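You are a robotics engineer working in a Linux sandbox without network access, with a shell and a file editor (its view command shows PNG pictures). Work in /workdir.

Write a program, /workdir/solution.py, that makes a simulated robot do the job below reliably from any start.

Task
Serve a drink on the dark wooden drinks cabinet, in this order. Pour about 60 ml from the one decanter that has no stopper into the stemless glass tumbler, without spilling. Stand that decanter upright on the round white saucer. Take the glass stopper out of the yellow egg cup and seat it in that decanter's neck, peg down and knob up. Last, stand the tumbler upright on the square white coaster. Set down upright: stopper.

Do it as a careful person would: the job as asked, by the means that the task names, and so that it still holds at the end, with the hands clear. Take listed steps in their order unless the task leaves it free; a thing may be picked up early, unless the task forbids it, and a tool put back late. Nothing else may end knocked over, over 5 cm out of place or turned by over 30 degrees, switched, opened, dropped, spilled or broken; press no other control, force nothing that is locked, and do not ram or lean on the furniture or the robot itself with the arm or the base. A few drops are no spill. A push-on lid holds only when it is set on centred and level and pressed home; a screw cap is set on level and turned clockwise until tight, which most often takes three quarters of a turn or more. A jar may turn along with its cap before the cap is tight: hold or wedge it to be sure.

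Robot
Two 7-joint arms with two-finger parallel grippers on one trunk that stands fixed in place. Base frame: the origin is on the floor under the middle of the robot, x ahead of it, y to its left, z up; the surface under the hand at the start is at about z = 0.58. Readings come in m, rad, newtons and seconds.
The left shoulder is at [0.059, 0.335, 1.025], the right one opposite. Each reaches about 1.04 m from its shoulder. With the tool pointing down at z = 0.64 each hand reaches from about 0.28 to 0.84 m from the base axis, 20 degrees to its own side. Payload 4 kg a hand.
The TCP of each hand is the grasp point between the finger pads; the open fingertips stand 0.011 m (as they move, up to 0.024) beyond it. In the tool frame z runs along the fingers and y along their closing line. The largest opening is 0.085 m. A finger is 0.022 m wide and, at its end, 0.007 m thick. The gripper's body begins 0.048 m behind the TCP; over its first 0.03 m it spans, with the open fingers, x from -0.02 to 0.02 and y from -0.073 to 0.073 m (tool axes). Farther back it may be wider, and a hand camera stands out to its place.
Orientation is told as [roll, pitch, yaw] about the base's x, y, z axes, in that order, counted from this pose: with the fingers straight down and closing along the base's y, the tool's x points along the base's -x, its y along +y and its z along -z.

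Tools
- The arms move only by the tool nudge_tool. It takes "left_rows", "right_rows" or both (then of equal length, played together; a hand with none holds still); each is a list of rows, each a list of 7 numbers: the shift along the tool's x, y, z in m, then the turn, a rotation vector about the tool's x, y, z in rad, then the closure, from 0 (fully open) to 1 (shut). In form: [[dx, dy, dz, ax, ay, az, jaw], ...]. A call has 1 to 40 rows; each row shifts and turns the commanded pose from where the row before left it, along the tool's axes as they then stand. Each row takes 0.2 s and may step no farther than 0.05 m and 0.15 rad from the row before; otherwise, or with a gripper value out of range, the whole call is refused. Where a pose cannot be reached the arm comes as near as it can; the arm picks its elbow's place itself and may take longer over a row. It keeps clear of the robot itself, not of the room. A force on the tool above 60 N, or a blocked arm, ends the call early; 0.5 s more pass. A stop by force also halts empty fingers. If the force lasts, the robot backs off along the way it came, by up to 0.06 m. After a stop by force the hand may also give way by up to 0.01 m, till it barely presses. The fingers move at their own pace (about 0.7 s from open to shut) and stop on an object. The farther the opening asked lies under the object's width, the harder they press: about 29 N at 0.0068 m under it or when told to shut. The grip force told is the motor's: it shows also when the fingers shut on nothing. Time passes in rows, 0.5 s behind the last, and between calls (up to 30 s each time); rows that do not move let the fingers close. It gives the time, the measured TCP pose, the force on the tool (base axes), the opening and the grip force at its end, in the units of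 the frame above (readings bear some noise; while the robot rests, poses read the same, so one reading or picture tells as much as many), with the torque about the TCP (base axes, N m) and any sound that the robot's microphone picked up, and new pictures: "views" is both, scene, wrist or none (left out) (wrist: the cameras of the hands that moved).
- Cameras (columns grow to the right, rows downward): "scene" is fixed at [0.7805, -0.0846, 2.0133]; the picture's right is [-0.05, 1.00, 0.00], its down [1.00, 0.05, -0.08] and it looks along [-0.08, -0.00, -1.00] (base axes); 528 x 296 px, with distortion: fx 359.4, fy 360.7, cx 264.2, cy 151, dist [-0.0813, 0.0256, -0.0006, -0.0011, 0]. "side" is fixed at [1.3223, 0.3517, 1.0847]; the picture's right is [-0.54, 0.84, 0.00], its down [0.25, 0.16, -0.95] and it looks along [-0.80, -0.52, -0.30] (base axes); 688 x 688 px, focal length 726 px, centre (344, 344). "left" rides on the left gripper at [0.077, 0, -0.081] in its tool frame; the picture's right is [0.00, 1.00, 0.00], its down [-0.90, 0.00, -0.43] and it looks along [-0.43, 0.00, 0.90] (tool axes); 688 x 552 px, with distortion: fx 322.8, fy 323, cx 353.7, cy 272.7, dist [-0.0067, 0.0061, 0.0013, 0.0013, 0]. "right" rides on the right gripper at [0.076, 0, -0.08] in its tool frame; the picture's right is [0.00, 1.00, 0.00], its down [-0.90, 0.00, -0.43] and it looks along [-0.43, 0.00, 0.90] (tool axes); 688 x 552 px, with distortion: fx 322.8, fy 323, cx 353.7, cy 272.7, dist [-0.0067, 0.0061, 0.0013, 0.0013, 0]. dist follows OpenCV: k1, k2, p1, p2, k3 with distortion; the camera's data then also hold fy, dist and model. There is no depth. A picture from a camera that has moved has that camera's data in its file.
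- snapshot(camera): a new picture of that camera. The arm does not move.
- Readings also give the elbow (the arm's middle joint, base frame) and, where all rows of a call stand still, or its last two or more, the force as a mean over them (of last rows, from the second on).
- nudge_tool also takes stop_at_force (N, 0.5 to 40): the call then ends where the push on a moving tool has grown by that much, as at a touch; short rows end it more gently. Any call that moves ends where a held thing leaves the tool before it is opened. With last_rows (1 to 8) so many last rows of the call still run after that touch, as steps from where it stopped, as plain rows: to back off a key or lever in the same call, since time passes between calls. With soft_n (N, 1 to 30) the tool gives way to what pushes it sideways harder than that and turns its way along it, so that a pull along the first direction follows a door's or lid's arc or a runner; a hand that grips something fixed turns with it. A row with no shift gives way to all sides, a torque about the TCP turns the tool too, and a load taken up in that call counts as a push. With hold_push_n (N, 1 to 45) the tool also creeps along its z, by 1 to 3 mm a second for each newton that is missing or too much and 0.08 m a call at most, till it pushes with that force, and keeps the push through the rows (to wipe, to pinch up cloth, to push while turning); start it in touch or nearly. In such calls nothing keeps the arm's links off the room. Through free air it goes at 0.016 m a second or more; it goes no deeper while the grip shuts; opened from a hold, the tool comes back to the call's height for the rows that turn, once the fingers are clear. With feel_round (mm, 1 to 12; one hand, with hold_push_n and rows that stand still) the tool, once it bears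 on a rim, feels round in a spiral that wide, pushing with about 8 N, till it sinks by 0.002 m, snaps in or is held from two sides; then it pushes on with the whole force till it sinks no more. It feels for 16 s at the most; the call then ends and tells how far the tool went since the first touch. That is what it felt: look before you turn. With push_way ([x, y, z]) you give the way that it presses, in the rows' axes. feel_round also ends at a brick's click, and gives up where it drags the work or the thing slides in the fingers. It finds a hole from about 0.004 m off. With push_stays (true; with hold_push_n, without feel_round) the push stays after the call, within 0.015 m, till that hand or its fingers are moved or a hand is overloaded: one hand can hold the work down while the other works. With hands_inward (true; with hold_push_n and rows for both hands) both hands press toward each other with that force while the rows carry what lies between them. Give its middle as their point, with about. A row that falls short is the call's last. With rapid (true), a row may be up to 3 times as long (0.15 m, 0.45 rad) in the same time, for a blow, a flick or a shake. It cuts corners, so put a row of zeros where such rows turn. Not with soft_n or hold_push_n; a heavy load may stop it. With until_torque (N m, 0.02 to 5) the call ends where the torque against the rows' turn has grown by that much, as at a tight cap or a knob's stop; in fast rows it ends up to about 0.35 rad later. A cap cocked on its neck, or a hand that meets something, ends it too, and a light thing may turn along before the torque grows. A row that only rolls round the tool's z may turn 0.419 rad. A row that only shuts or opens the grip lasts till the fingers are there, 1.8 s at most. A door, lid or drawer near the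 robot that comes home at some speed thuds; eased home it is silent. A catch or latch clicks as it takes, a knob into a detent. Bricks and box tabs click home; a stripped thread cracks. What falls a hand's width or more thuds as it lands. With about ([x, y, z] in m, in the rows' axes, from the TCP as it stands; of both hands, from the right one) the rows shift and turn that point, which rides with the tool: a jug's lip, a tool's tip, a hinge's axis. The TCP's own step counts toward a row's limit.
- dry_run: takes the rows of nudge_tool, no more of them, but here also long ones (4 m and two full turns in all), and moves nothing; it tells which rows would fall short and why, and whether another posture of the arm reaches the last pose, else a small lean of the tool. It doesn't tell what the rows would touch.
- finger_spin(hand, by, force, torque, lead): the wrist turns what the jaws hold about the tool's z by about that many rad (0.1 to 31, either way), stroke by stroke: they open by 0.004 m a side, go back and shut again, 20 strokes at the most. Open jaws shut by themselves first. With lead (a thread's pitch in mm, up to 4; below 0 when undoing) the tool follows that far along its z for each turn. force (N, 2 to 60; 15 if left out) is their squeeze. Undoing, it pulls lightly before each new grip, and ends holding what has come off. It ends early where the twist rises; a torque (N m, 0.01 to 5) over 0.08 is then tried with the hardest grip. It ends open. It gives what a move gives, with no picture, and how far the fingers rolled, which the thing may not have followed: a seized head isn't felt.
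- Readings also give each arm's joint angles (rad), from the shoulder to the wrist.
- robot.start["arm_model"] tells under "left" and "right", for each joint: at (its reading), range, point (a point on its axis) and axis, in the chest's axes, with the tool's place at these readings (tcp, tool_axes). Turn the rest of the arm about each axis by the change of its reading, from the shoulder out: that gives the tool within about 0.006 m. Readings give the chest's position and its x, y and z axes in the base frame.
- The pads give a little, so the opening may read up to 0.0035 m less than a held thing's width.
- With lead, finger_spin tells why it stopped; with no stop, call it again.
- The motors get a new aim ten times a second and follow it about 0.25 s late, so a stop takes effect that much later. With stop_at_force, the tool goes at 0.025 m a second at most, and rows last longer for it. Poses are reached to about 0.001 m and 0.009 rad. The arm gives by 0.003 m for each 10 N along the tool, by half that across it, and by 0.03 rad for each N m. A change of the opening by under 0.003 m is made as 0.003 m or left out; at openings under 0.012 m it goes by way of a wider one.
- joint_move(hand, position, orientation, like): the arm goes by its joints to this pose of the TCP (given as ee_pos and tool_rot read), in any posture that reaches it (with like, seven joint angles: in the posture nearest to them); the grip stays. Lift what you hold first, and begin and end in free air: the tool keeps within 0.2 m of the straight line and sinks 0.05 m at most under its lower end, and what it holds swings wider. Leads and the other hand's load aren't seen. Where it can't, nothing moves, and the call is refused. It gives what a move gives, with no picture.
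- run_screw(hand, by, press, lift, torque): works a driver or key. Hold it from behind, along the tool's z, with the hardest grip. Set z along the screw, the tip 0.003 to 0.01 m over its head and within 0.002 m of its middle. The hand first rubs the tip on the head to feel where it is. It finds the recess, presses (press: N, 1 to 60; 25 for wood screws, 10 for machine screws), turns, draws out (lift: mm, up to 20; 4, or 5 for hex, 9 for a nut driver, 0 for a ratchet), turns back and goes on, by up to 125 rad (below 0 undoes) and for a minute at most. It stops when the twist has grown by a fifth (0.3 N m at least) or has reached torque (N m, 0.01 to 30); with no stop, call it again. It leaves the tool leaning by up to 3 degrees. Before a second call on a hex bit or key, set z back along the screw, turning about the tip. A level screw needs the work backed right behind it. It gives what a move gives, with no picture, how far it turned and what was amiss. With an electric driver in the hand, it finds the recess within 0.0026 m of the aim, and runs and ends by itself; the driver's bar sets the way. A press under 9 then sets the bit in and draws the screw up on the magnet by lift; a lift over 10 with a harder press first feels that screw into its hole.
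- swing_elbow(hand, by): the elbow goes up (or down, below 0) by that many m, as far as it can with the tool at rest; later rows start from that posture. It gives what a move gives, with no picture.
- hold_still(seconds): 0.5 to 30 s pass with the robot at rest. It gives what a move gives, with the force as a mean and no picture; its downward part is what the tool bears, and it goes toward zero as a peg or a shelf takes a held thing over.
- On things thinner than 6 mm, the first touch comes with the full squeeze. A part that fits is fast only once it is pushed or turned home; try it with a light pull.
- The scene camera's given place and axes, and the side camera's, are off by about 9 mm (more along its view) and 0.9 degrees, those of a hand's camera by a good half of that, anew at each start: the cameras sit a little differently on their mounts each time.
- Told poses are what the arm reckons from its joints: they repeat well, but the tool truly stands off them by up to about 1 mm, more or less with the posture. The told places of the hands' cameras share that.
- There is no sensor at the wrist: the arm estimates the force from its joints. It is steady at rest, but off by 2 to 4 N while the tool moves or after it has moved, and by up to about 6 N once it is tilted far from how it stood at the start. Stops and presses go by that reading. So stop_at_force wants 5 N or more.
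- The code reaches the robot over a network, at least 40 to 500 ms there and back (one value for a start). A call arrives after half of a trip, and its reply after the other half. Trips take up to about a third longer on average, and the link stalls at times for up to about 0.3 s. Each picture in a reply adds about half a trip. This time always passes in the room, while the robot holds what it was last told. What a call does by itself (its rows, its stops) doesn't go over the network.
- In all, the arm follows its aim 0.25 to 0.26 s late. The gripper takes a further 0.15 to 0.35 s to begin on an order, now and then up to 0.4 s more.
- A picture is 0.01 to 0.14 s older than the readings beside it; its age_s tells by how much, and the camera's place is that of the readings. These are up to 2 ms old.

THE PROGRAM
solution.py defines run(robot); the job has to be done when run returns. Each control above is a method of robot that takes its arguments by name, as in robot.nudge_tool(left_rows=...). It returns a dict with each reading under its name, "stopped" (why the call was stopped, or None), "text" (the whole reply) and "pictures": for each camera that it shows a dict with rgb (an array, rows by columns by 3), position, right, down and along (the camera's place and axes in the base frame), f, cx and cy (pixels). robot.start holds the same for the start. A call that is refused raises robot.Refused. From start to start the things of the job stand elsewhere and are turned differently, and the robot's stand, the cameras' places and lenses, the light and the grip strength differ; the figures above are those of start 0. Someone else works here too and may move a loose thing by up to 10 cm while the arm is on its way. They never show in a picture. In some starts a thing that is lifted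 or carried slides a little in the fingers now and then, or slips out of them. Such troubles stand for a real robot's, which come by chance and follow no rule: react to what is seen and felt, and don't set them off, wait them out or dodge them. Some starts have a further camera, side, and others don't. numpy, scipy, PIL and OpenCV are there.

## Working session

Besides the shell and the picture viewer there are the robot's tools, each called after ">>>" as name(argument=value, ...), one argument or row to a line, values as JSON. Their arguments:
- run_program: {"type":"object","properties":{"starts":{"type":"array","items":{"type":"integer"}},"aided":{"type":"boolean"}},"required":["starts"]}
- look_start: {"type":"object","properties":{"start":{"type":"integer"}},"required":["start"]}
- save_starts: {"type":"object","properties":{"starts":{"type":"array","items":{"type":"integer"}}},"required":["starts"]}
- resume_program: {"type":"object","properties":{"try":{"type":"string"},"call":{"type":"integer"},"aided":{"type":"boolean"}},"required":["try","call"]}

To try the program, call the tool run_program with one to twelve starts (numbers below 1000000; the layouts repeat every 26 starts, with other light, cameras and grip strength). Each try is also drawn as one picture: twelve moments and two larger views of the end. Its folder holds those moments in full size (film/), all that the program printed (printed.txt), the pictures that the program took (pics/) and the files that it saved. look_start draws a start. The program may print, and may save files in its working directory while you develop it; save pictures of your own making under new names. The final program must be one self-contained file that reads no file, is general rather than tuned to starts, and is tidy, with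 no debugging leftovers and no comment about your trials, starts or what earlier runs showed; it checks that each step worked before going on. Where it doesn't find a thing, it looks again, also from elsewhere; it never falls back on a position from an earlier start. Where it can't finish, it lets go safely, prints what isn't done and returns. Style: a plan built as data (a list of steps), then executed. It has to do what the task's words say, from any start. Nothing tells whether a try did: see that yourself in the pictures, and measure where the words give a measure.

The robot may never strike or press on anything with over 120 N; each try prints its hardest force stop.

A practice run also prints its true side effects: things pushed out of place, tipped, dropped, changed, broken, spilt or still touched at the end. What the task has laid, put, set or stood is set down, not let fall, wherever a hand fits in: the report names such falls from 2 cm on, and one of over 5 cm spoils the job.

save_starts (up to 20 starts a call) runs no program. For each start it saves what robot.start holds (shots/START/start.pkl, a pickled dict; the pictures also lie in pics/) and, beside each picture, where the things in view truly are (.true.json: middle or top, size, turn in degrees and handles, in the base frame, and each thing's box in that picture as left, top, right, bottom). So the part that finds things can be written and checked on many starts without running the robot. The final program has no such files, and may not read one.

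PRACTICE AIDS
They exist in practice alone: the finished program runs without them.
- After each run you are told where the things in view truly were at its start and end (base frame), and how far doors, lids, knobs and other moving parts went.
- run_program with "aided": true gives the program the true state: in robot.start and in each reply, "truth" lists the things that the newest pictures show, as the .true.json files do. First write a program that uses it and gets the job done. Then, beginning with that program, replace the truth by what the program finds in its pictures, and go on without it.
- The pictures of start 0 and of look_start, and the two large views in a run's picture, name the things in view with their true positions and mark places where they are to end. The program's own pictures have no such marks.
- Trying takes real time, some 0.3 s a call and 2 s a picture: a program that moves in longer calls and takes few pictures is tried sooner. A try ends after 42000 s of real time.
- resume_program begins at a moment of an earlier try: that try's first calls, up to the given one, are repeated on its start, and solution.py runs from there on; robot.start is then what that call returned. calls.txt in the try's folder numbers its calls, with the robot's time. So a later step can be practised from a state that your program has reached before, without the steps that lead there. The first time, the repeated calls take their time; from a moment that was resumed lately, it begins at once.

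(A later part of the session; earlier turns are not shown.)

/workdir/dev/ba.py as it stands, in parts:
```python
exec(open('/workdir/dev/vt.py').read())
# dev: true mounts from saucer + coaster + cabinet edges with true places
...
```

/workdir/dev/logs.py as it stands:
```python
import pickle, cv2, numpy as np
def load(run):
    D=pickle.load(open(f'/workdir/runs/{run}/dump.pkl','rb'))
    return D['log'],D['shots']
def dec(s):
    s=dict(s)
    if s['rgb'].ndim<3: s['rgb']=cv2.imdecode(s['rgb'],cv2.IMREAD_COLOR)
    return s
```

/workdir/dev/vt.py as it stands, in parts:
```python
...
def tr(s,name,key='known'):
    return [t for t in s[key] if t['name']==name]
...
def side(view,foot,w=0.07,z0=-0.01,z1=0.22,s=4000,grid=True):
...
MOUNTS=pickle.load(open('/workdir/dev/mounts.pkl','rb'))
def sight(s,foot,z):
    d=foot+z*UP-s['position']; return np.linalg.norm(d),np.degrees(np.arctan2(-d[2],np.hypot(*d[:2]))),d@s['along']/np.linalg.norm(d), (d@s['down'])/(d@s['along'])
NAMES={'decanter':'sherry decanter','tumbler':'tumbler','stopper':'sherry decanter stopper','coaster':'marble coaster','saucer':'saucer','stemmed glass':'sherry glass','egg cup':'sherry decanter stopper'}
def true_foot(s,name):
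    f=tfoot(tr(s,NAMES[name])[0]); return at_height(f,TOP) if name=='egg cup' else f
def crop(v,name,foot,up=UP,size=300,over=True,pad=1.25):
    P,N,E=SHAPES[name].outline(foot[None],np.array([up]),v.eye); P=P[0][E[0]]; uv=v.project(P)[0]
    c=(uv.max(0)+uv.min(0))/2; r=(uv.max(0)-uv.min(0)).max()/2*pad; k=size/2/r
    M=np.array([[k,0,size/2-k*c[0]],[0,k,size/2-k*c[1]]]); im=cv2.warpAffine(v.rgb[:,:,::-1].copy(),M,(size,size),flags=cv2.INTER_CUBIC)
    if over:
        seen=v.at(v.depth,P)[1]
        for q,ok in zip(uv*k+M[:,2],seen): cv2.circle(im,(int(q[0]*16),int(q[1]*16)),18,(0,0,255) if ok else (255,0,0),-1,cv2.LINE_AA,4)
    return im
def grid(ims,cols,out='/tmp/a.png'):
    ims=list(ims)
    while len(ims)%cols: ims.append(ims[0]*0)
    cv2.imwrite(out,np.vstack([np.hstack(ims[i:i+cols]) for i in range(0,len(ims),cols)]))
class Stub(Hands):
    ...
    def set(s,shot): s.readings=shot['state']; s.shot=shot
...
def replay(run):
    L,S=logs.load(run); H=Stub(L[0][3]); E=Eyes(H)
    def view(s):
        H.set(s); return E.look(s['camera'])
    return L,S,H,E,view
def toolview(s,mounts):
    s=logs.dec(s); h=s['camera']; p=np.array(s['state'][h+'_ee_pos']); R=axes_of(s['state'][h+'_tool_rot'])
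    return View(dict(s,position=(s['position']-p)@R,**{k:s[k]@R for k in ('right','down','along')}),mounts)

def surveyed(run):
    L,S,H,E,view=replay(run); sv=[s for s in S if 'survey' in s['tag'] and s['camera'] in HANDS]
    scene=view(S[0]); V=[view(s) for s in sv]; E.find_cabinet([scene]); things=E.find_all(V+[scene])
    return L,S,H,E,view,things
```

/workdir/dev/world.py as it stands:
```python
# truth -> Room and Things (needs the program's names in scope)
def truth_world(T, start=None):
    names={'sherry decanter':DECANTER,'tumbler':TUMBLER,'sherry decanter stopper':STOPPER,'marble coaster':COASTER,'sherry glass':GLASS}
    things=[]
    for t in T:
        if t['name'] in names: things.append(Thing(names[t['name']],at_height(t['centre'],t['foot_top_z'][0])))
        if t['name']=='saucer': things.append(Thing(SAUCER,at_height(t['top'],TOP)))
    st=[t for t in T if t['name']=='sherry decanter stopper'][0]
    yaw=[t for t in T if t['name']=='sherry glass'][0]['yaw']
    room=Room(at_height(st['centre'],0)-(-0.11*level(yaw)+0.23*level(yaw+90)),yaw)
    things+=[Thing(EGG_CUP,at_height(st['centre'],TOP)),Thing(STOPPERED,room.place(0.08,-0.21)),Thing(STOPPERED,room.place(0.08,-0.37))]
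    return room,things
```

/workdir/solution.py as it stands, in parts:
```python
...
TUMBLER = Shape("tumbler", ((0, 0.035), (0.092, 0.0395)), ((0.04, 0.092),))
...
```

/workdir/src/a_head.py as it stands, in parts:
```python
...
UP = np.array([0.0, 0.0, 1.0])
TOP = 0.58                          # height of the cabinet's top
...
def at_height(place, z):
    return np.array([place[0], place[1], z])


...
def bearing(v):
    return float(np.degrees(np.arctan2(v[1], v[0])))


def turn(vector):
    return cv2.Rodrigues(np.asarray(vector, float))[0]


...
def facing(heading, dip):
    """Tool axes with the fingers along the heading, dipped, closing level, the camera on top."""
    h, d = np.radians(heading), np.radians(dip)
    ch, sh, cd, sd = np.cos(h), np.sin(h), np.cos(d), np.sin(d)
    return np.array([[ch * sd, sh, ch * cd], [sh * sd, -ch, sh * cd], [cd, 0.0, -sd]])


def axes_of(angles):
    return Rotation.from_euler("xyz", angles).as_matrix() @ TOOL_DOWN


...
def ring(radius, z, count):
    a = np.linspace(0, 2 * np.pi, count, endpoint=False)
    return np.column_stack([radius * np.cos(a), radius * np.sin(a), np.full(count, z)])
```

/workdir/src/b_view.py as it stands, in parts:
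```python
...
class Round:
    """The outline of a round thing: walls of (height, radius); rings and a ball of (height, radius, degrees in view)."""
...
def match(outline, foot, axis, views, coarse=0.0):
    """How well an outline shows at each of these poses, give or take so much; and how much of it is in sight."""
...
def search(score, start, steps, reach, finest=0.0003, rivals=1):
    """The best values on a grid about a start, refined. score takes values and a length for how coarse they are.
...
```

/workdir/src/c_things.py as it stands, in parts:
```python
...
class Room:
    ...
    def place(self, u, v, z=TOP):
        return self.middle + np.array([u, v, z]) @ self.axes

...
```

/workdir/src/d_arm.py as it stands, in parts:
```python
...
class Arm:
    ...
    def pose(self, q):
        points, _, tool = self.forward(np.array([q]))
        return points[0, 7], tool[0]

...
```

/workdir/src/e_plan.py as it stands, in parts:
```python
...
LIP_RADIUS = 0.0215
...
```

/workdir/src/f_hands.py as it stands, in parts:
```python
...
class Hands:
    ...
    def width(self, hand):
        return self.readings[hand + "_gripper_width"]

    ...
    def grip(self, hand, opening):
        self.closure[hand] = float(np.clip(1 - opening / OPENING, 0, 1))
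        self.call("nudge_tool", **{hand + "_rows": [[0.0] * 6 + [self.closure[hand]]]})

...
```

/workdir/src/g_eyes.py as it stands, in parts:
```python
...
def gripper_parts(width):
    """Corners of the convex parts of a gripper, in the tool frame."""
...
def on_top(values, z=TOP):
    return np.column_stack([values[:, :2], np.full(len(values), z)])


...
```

View /tmp/a.png

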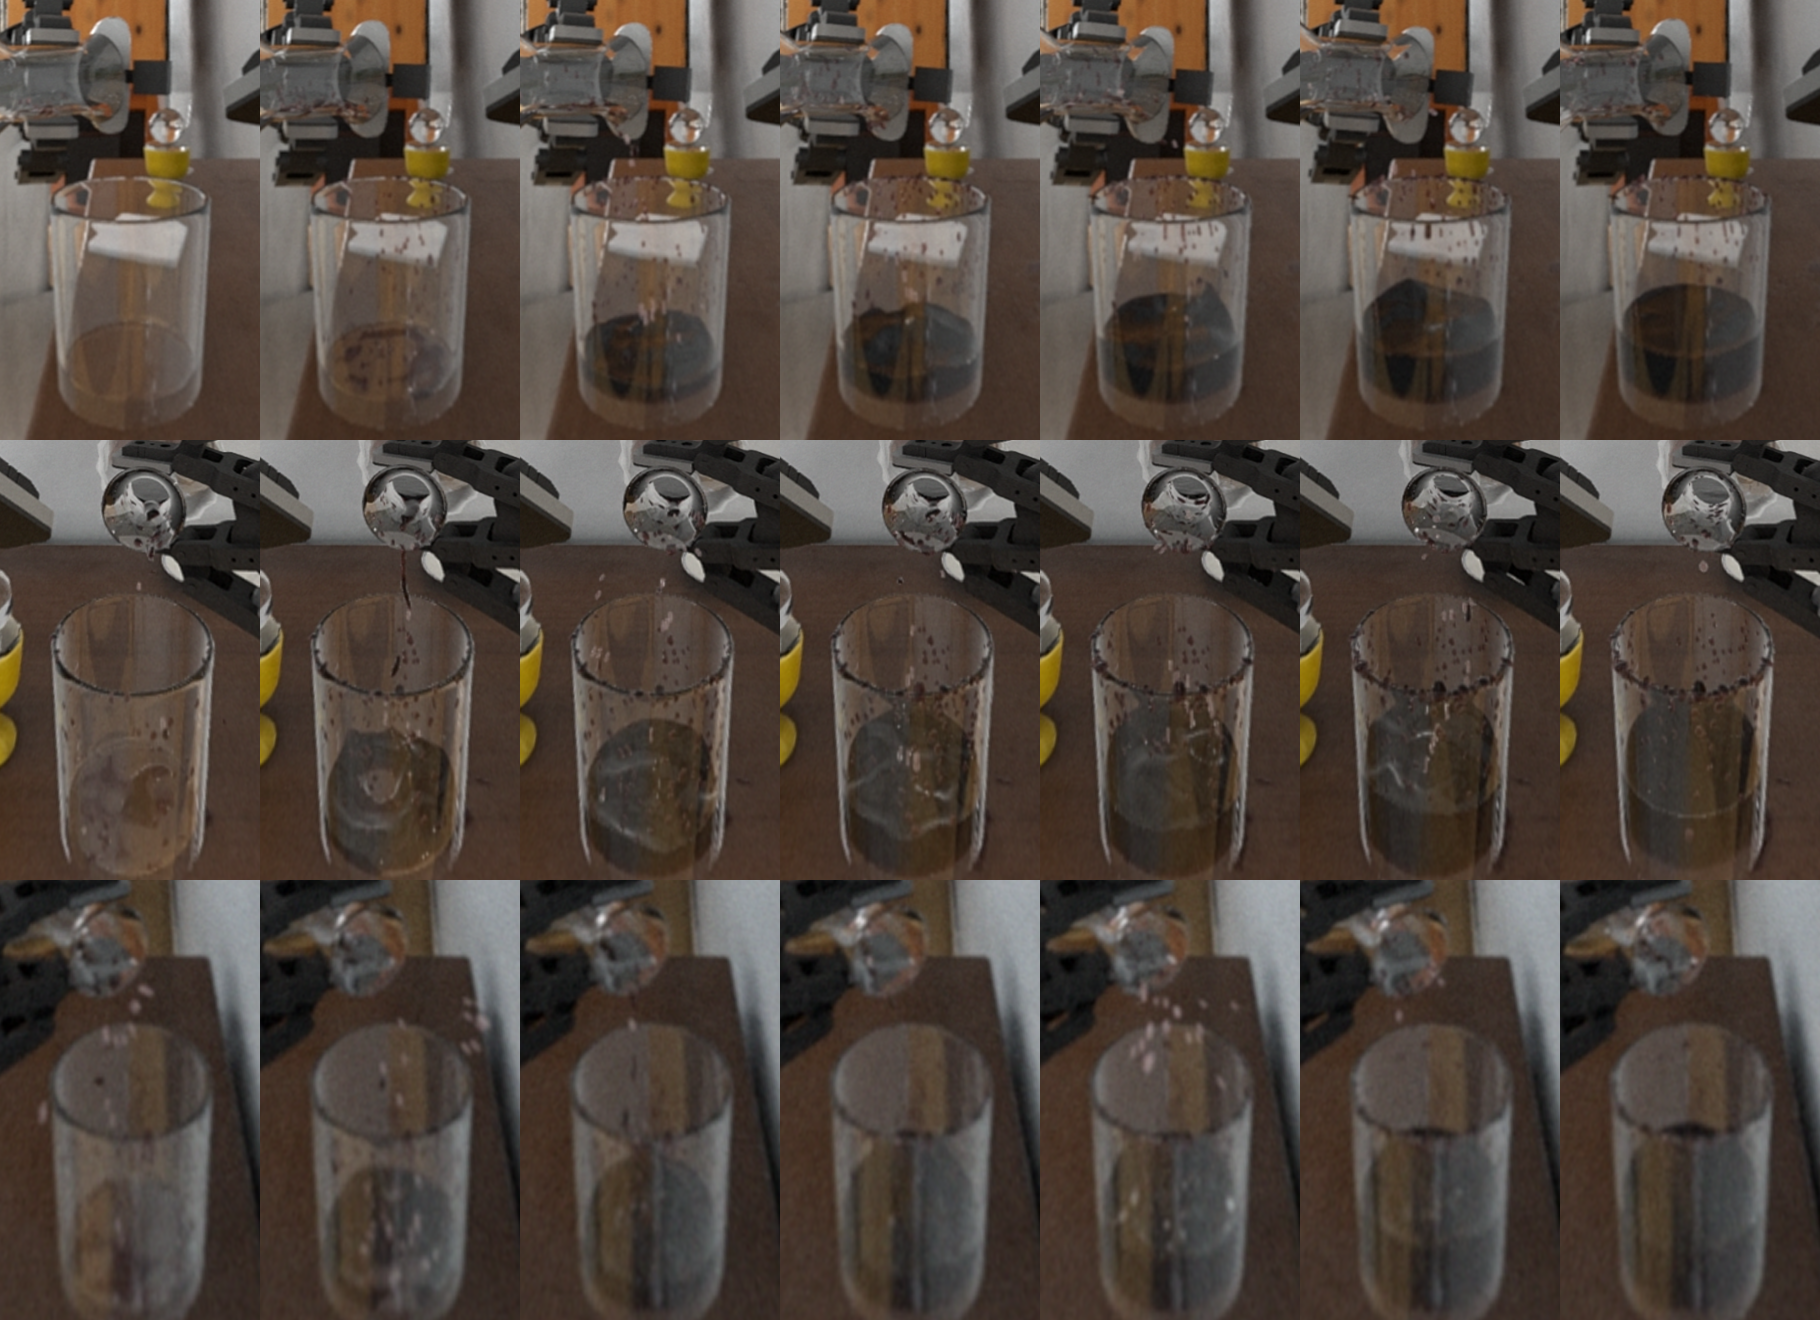

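```bash
cd /workdir && python3 - <<'E'
exec(open('/workdir/dev/vt.py').read())
ims=[]
for run in ('008_start3','008_start0','008_start2','008_start7'):
    L,S,H,E,view=replay(run); E.mounts.update(MOUNTS[run])
    ms=[s for s in S if 'meter' in s['tag']]; w=ms[0]['camera']; ms=[s for s in ms if s['camera']==w]
    f=true_foot(ms[0],'tumbler'); v0=view(ms[0]); E.room=truth_world(ms[0]['known'])[0]; f=E.place(TUMBLER,[v0],f,0.006)[1]
    g=lambda v:side(v,f,w=0.055,z0=-0.03,z1=0.125,s=2000,grid=False).astype(float)
    ref=g(v0)
    for s in [ms[2]]+ms[-9:-2]:
        c=g(view(s)); k=np.median(c/ (ref+1e-3),axis=(0,1)); ims.append(((c/k-ref)*4+150).clip(0,255).astype(np.uint8))
    print(run,sight(ms[0],f,0.03)[:2],k,[round(s['state']['t'],1) for s in ms[-9:]])
grid(ims,8)
E
```

```text
008_start3 (np.float64(0.2818670090334093), np.float64(28.03947958987415)) [0.99992308 0.99055669 0.9908166 ] [162.9, 166.6, 172.6, 178.0, 183.5, 189.0, 191.1, 193.4, 195.7]
008_start0 (np.float64(0.2820397777430524), np.float64(43.628018893122864)) [1.01513613 0.99998182 0.99998551] [136.3, 139.2, 144.0, 148.9, 153.6, 158.3, 159.8, 161.6, 163.3]
008_start2 (np.float64(0.42098139555233366), np.float64(43.97384854788952)) [0.99997059 0.99997561 0.99998551] [129.9, 132.9, 137.8, 142.7, 147.5, 152.3, 153.8, 155.6, 157.4]
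008_start7 (np.float64(0.41909750767545256), np.float64(28.22407071179135)) [0.78480019 0.7921975  0.799992  ] [227.9, 231.9, 238.2, 243.9, 249.6, 255.2, 257.4, 259.9, 262.3]
```

View /tmp/a.png

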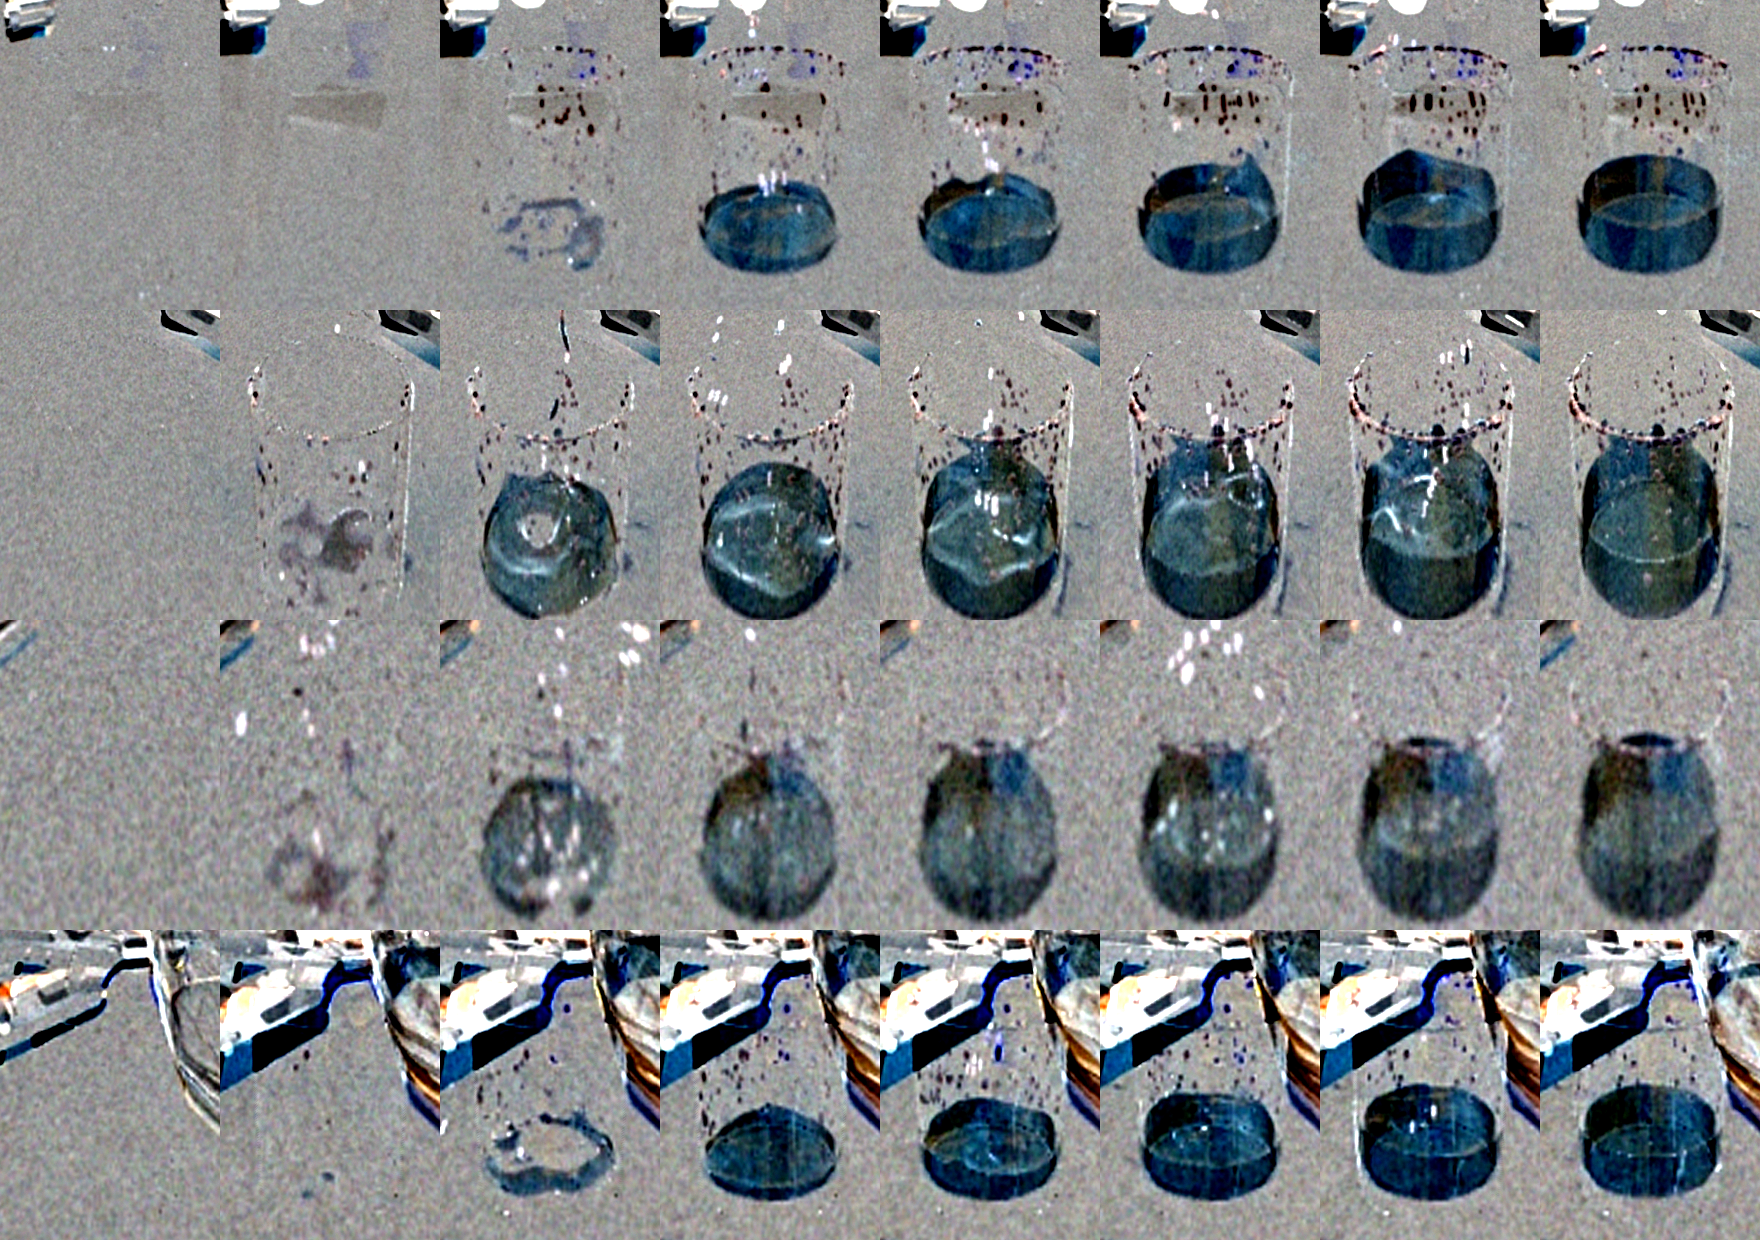

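```bash
cd /workdir && cat > /tmp/t.py <<'E'
exec(open('/workdir/dev/vt.py').read())
ims=[]
for run,ids in (('008_start7',(10,12,14,71,73,75,82,84)),('008_start3',(65,67,69)),('008_start2',(66,68,70))):
    L,S,H,E,view,things=surveyed(run)
    for i in ids:
        s=S[i]; v=view(s); f=true_foot(s,'tumbler'); d=sight(s,f,0.05)
        if d[0]>0.3 or d[2]<0.7: print('skip',i,s['camera'],np.round(d,2)); continue
        o=Round(rings=[(0.092,0.040,360)],step=0.003); fit,p=search(lambda p,c:match(o,on_top(p),UP,[v],c)[0],f[:2],(0.001,0.001),3,0.0001); f=at_height(p,TOP)
        rs=np.arange(0.034,0.043,0.00025); rim=[match(Round(rings=[(0.092,r,360)],step=0.003),f[None],UP,[v])[0][0] for r in rs]
        zs=np.arange(0.0,0.05,0.0005); rr=np.arange(0.028,0.039,0.00025)
        M=np.array([match(Round(rings=[(0,r,360)],step=0.003),f+zs[:,None]*UP,UP,[v])[0] for r in rr]); a,b=np.unravel_index(M.argmax(),M.shape)
        print(run,i,s['camera'],np.round(d[:2],2),'z',round(zs[b]*1000,1),'r',round(rr[a]*1000,2),round(M.max(),2),'rim',''.join(str(int(np.clip(x*12,0,9))) for x in rim))
        im=crop(v,'tumbler',f,size=420,over=False,pad=1.1); ims.append(im)
grid(ims,4)
E
python3 /tmp/t.py | grep -v dict_
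```

```text
skip 10 left [ 0.33 54.62  1.   -0.  ]
skip 12 left [ 0.33 54.65  1.   -0.  ]
008_start7 14 right [ 0.13 69.82] z 6.0 r 33.75 0.29 rim 000012233333222333222222322211000000
008_start7 71 left [ 0.22 64.67] z 32.0 r 34.5 0.4 rim 000111111112222222333222321111000000
008_start7 73 left [ 0.17 71.92] z 41.5 r 30.25 0.35 rim 111111101111112233222222222100000000
008_start7 75 left [ 0.13 83.12] z 46.5 r 28.0 0.25 rim 011111111111111111111222321111112211
008_start7 82 left [ 0.17 71.64] z 34.5 r 33.75 0.34 rim 111111001221122333222222221100000000
008_start7 84 left [ 0.13 83.34] z 49.5 r 28.0 0.32 rim 111110011111111211111222322111112110
008_start3 65 left [ 0.21 51.09] z 32.5 r 34.25 0.3 rim 000011112112222233332333332211100000
008_start3 67 left [ 0.17 58.74] z 31.0 r 34.75 0.32 rim 000111111111232223322333322110000000
008_start3 69 left [ 0.13 69.51] z 38.5 r 34.25 0.26 rim 011000000001111111111223332212211111
008_start2 66 left [ 0.21 51.02] z 35.5 r 33.75 0.38 rim 000111233344444332334555554433211000
008_start2 68 left [ 0.17 58.58] z 38.0 r 35.25 0.36 rim 000111112344444432334445543221000000
008_start2 70 left [ 0.13 70.4 ] z 49.0 r 31.5 0.49 rim 111212111111110111111223332222222111
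```

View /tmp/a.png

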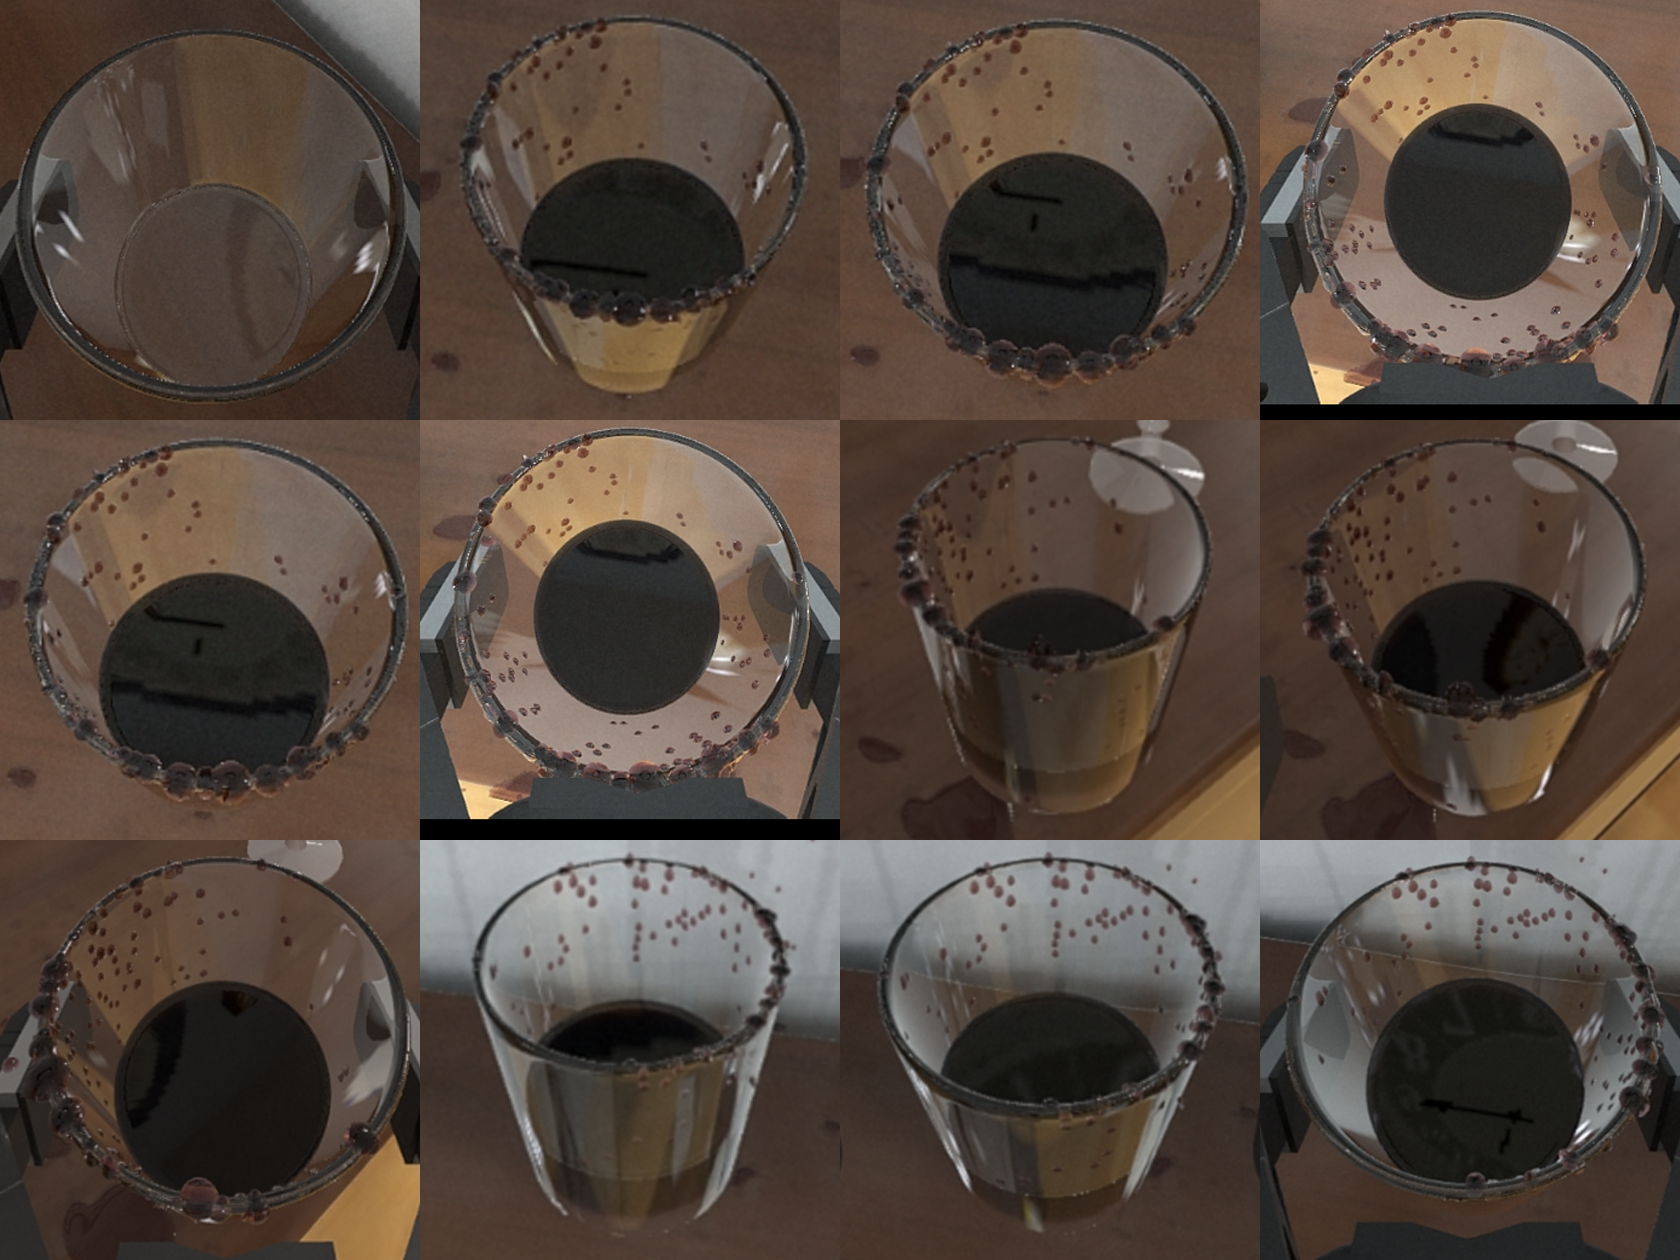

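```bash
cd /workdir && cat > /tmp/t.py <<'E'
exec(open('/workdir/dev/vt.py').read())
ims=[]
for run in ('008_start3','008_start0','008_start7','008_start2'):
    L,S,H,E,view,things=surveyed(run)
    ms=[s for s in S if 'meter' in s['tag']]; w=ms[0]['camera']; own=[s for s in ms if s['camera']!=w][-1]; ms=[s for s in ms if s['camera']==w]
    f=true_foot(ms[0],'tumbler'); V=[view(s) for s in ms[-3:]]; v0=view(ms[0]); f=E.place(TUMBLER,[v0],f,0.006)[1]
    b=bearing(v0.eye-f); a=np.radians(b+np.linspace(-60,60,240)); z=np.arange(0.1,-0.006,-0.000125); r=0.0355+0.049*z
    P=f+np.stack([r[:,None]*np.cos(a),r[:,None]*np.sin(a),z[:,None]+0*a],-1)
    im=np.mean([v.at(v.rgb.astype(np.float32),P)[0] for v in V[1:]],0); im=((im-im[400:].min())*3).clip(0,255).astype(np.uint8)[:,:,::-1].copy()
    for zz in range(0,100,5): cv2.putText(im,'%d-'%zz,(0,int((0.1-zz/1000)/0.000125)+4),0,0.4,(0,0,255)); cv2.circle(im,(120,int((0.1-zz/1000)/0.000125)),1,(0,0,255),-1)
    ims.append(im)
    H.set(own); p,R=H.pose(own['camera']); c=np.array(tr(own,'sherry decanter')[0]['centre'])
    print(run,'mouth points to',round(bearing(p-c)),'tool z',round(bearing(R[:,2])),'watcher at',round(b),'true tilt',tr(own,'sherry decanter')[0]['tilt'],'tumbler',np.round(f,3))
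    for s in S:
        if s['tag'].startswith('confirm/take') and s['state']['t']>300 and sight(s,f,0.05)[0]<0.2: print('   close view from',round(bearing(s['position']-f))); break
grid(ims,4)
E
python3 /tmp/t.py | grep -v dict_
```

```text
008_start3 mouth points to -6 tool z -122 watcher at -137 true tilt 89 tumbler [ 0.506 -0.077  0.58 ]
   close view from 96
008_start0 mouth points to 129 tool z 23 watcher at 137 true tilt 91 tumbler [ 0.661 -0.01   0.58 ]
008_start7 mouth points to 75 tool z -27 watcher at -139 true tilt 90 tumbler [ 0.667 -0.02   0.58 ]
   close view from 139
008_start2 mouth points to -57 tool z 30 watcher at -88 true tilt 91 tumbler [0.789 0.463 0.58 ]
   close view from -170
```

View /tmp/a.png

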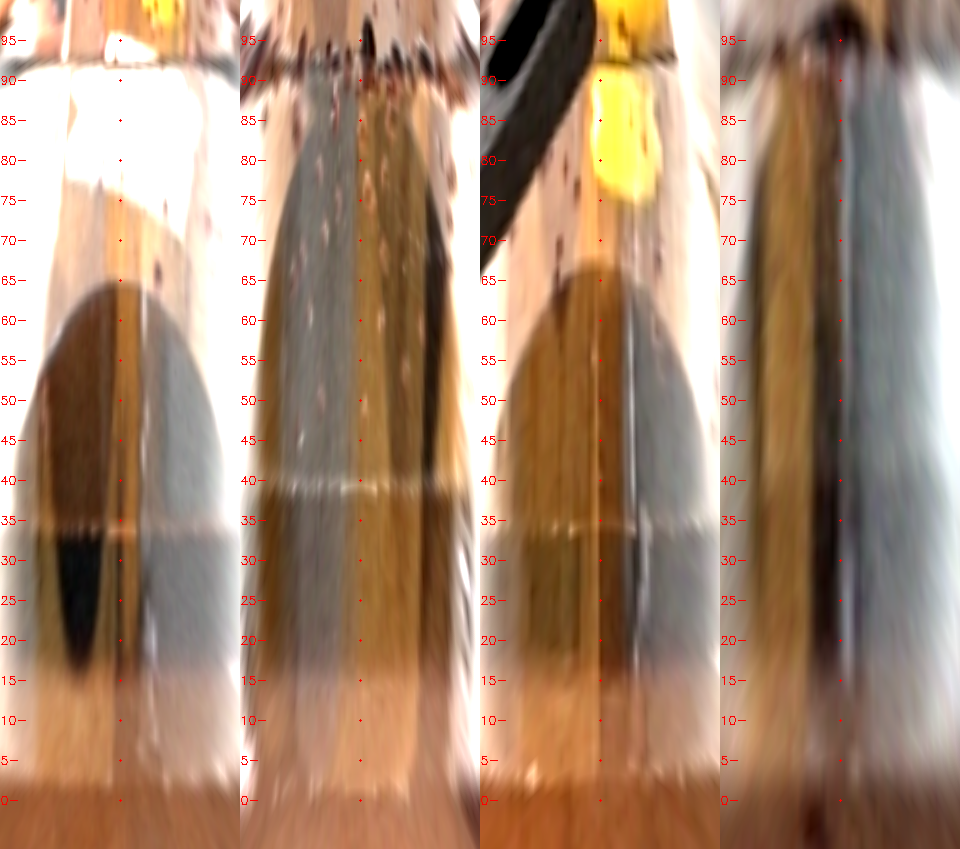

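```bash
cd /workdir && cat > /tmp/t.py <<'E'
exec(open('/workdir/dev/vt.py').read())
from scipy.spatial import ConvexHull
np.set_printoptions(suppress=True,linewidth=200)
for run in ('008_start3','008_start0'):
    L,S,H,E,view=replay(run); out=[]
    for n,tag,kw,r in L:
        if 'meter' in tag and n=='nudge_tool':
            h=list(kw)[0][:-5]; R=axes_of(r[h+'_tool_rot']); T=[t for t in r.get('truth',[]) if t['name']=='sherry decanter']
            out.append((round(np.degrees(np.arctan2(abs(R[2,1]),R[2,0]/np.cos(np.radians(12)))),1),r[h+'_gripper_width'],r[h+'_ee_pos'][2]))
    print(run,*[f'{a}/{w*1000:.1f}/{z*1000:.0f}' for a,w,z in out])
    print([tr(s,'sherry decanter')[0]['tilt'] for s in S if 'meter' in s['tag']])
parts=[ConvexHull(p).equations for p in gripper_parts(0.034)]
for back,side,hgt in ((0.010,0.010,0.036),(0.02,0.008,0.018),(0.02,0.008,0.022),(0.022,0.008,0.016),(0.018,0.008,0.022)):
  out=[]
  for dip in (5,20):
    for tilt in (75,82,90,100,112):
        up0=facing(0,dip); up=up0[2]; foot=-0.174*up
        mouth=np.array([0,1.,0]); ahead=np.array([1.,0,0]); lip=up0@(foot+0.201*up)+LIP_RADIUS*mouth
        roll=turn(np.cross(UP,mouth)*np.radians(tilt)); pos=hgt*UP-back*mouth-side*ahead-roll@lip; R=roll@up0
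        P=(np.vstack([ring(0.04+0.049*z,z,180) for z in (0,-0.01,-0.02,-0.03)])-pos)@R
        out.append(min((P@e[:,:3].T+e[:,3]).max(1).min() for e in parts))
  print(back,side,hgt,np.round(np.array(out)*1000))
E
python3 /tmp/t.py
```

```text
008_start3 80.0/34.0/736 81.7/34.0/734 82.7/34.0/732 84.2/34.0/730 85.7/34.0/727 87.5/34.0/727 88.8/34.0/728 90.2/34.0/729 91.8/34.0/730 92.6/34.0/729 94.1/34.0/730 95.1/34.0/732 95.9/34.0/732 96.9/34.0/733 92.2/34.0/730
[75, 75, 77, 78, 80, 81, 82, 84, 85, 87, 88, 89, 89, 91, 92, 93, 94, 89, 89, 89]
008_start0 79.6/35.2/735 81.2/35.2/733 82.7/35.5/730 84.1/35.5/728 85.4/35.5/726 86.9/35.5/725 88.1/35.5/727 89.8/35.5/727 91.4/36.0/728 92.8/36.0/729 94.2/36.0/730 95.7/36.0/730 96.9/36.0/731 98.7/36.5/732 99.3/36.5/732 100.6/36.5/732 101.1/36.5/733 102.4/36.5/734 97.7/36.5/731
[72, 72, 73, 75, 76, 77, 79, 80, 81, 83, 84, 86, 87, 88, 90, 91, 91, 92, 93, 94, 95, 90, 90, 90]
0.01 0.01 0.036 [ 6.  7.  8. 10. 12.  6.  5.  5.  6.  8.]
0.02 0.008 0.018 [-3. -2. -1.  2.  5. -3. -4. -5. -2.  1.]
0.02 0.008 0.022 [-3. -2.  0.  3.  6. -6. -5. -3. -0.  3.]
0.022 0.008 0.016 [-2. -1.  0.  2.  5. -2. -3. -4. -1.  2.]
0.018 0.008 0.022 [-4. -3. -1.  2.  6. -6. -5. -4. -1.  2.]
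```

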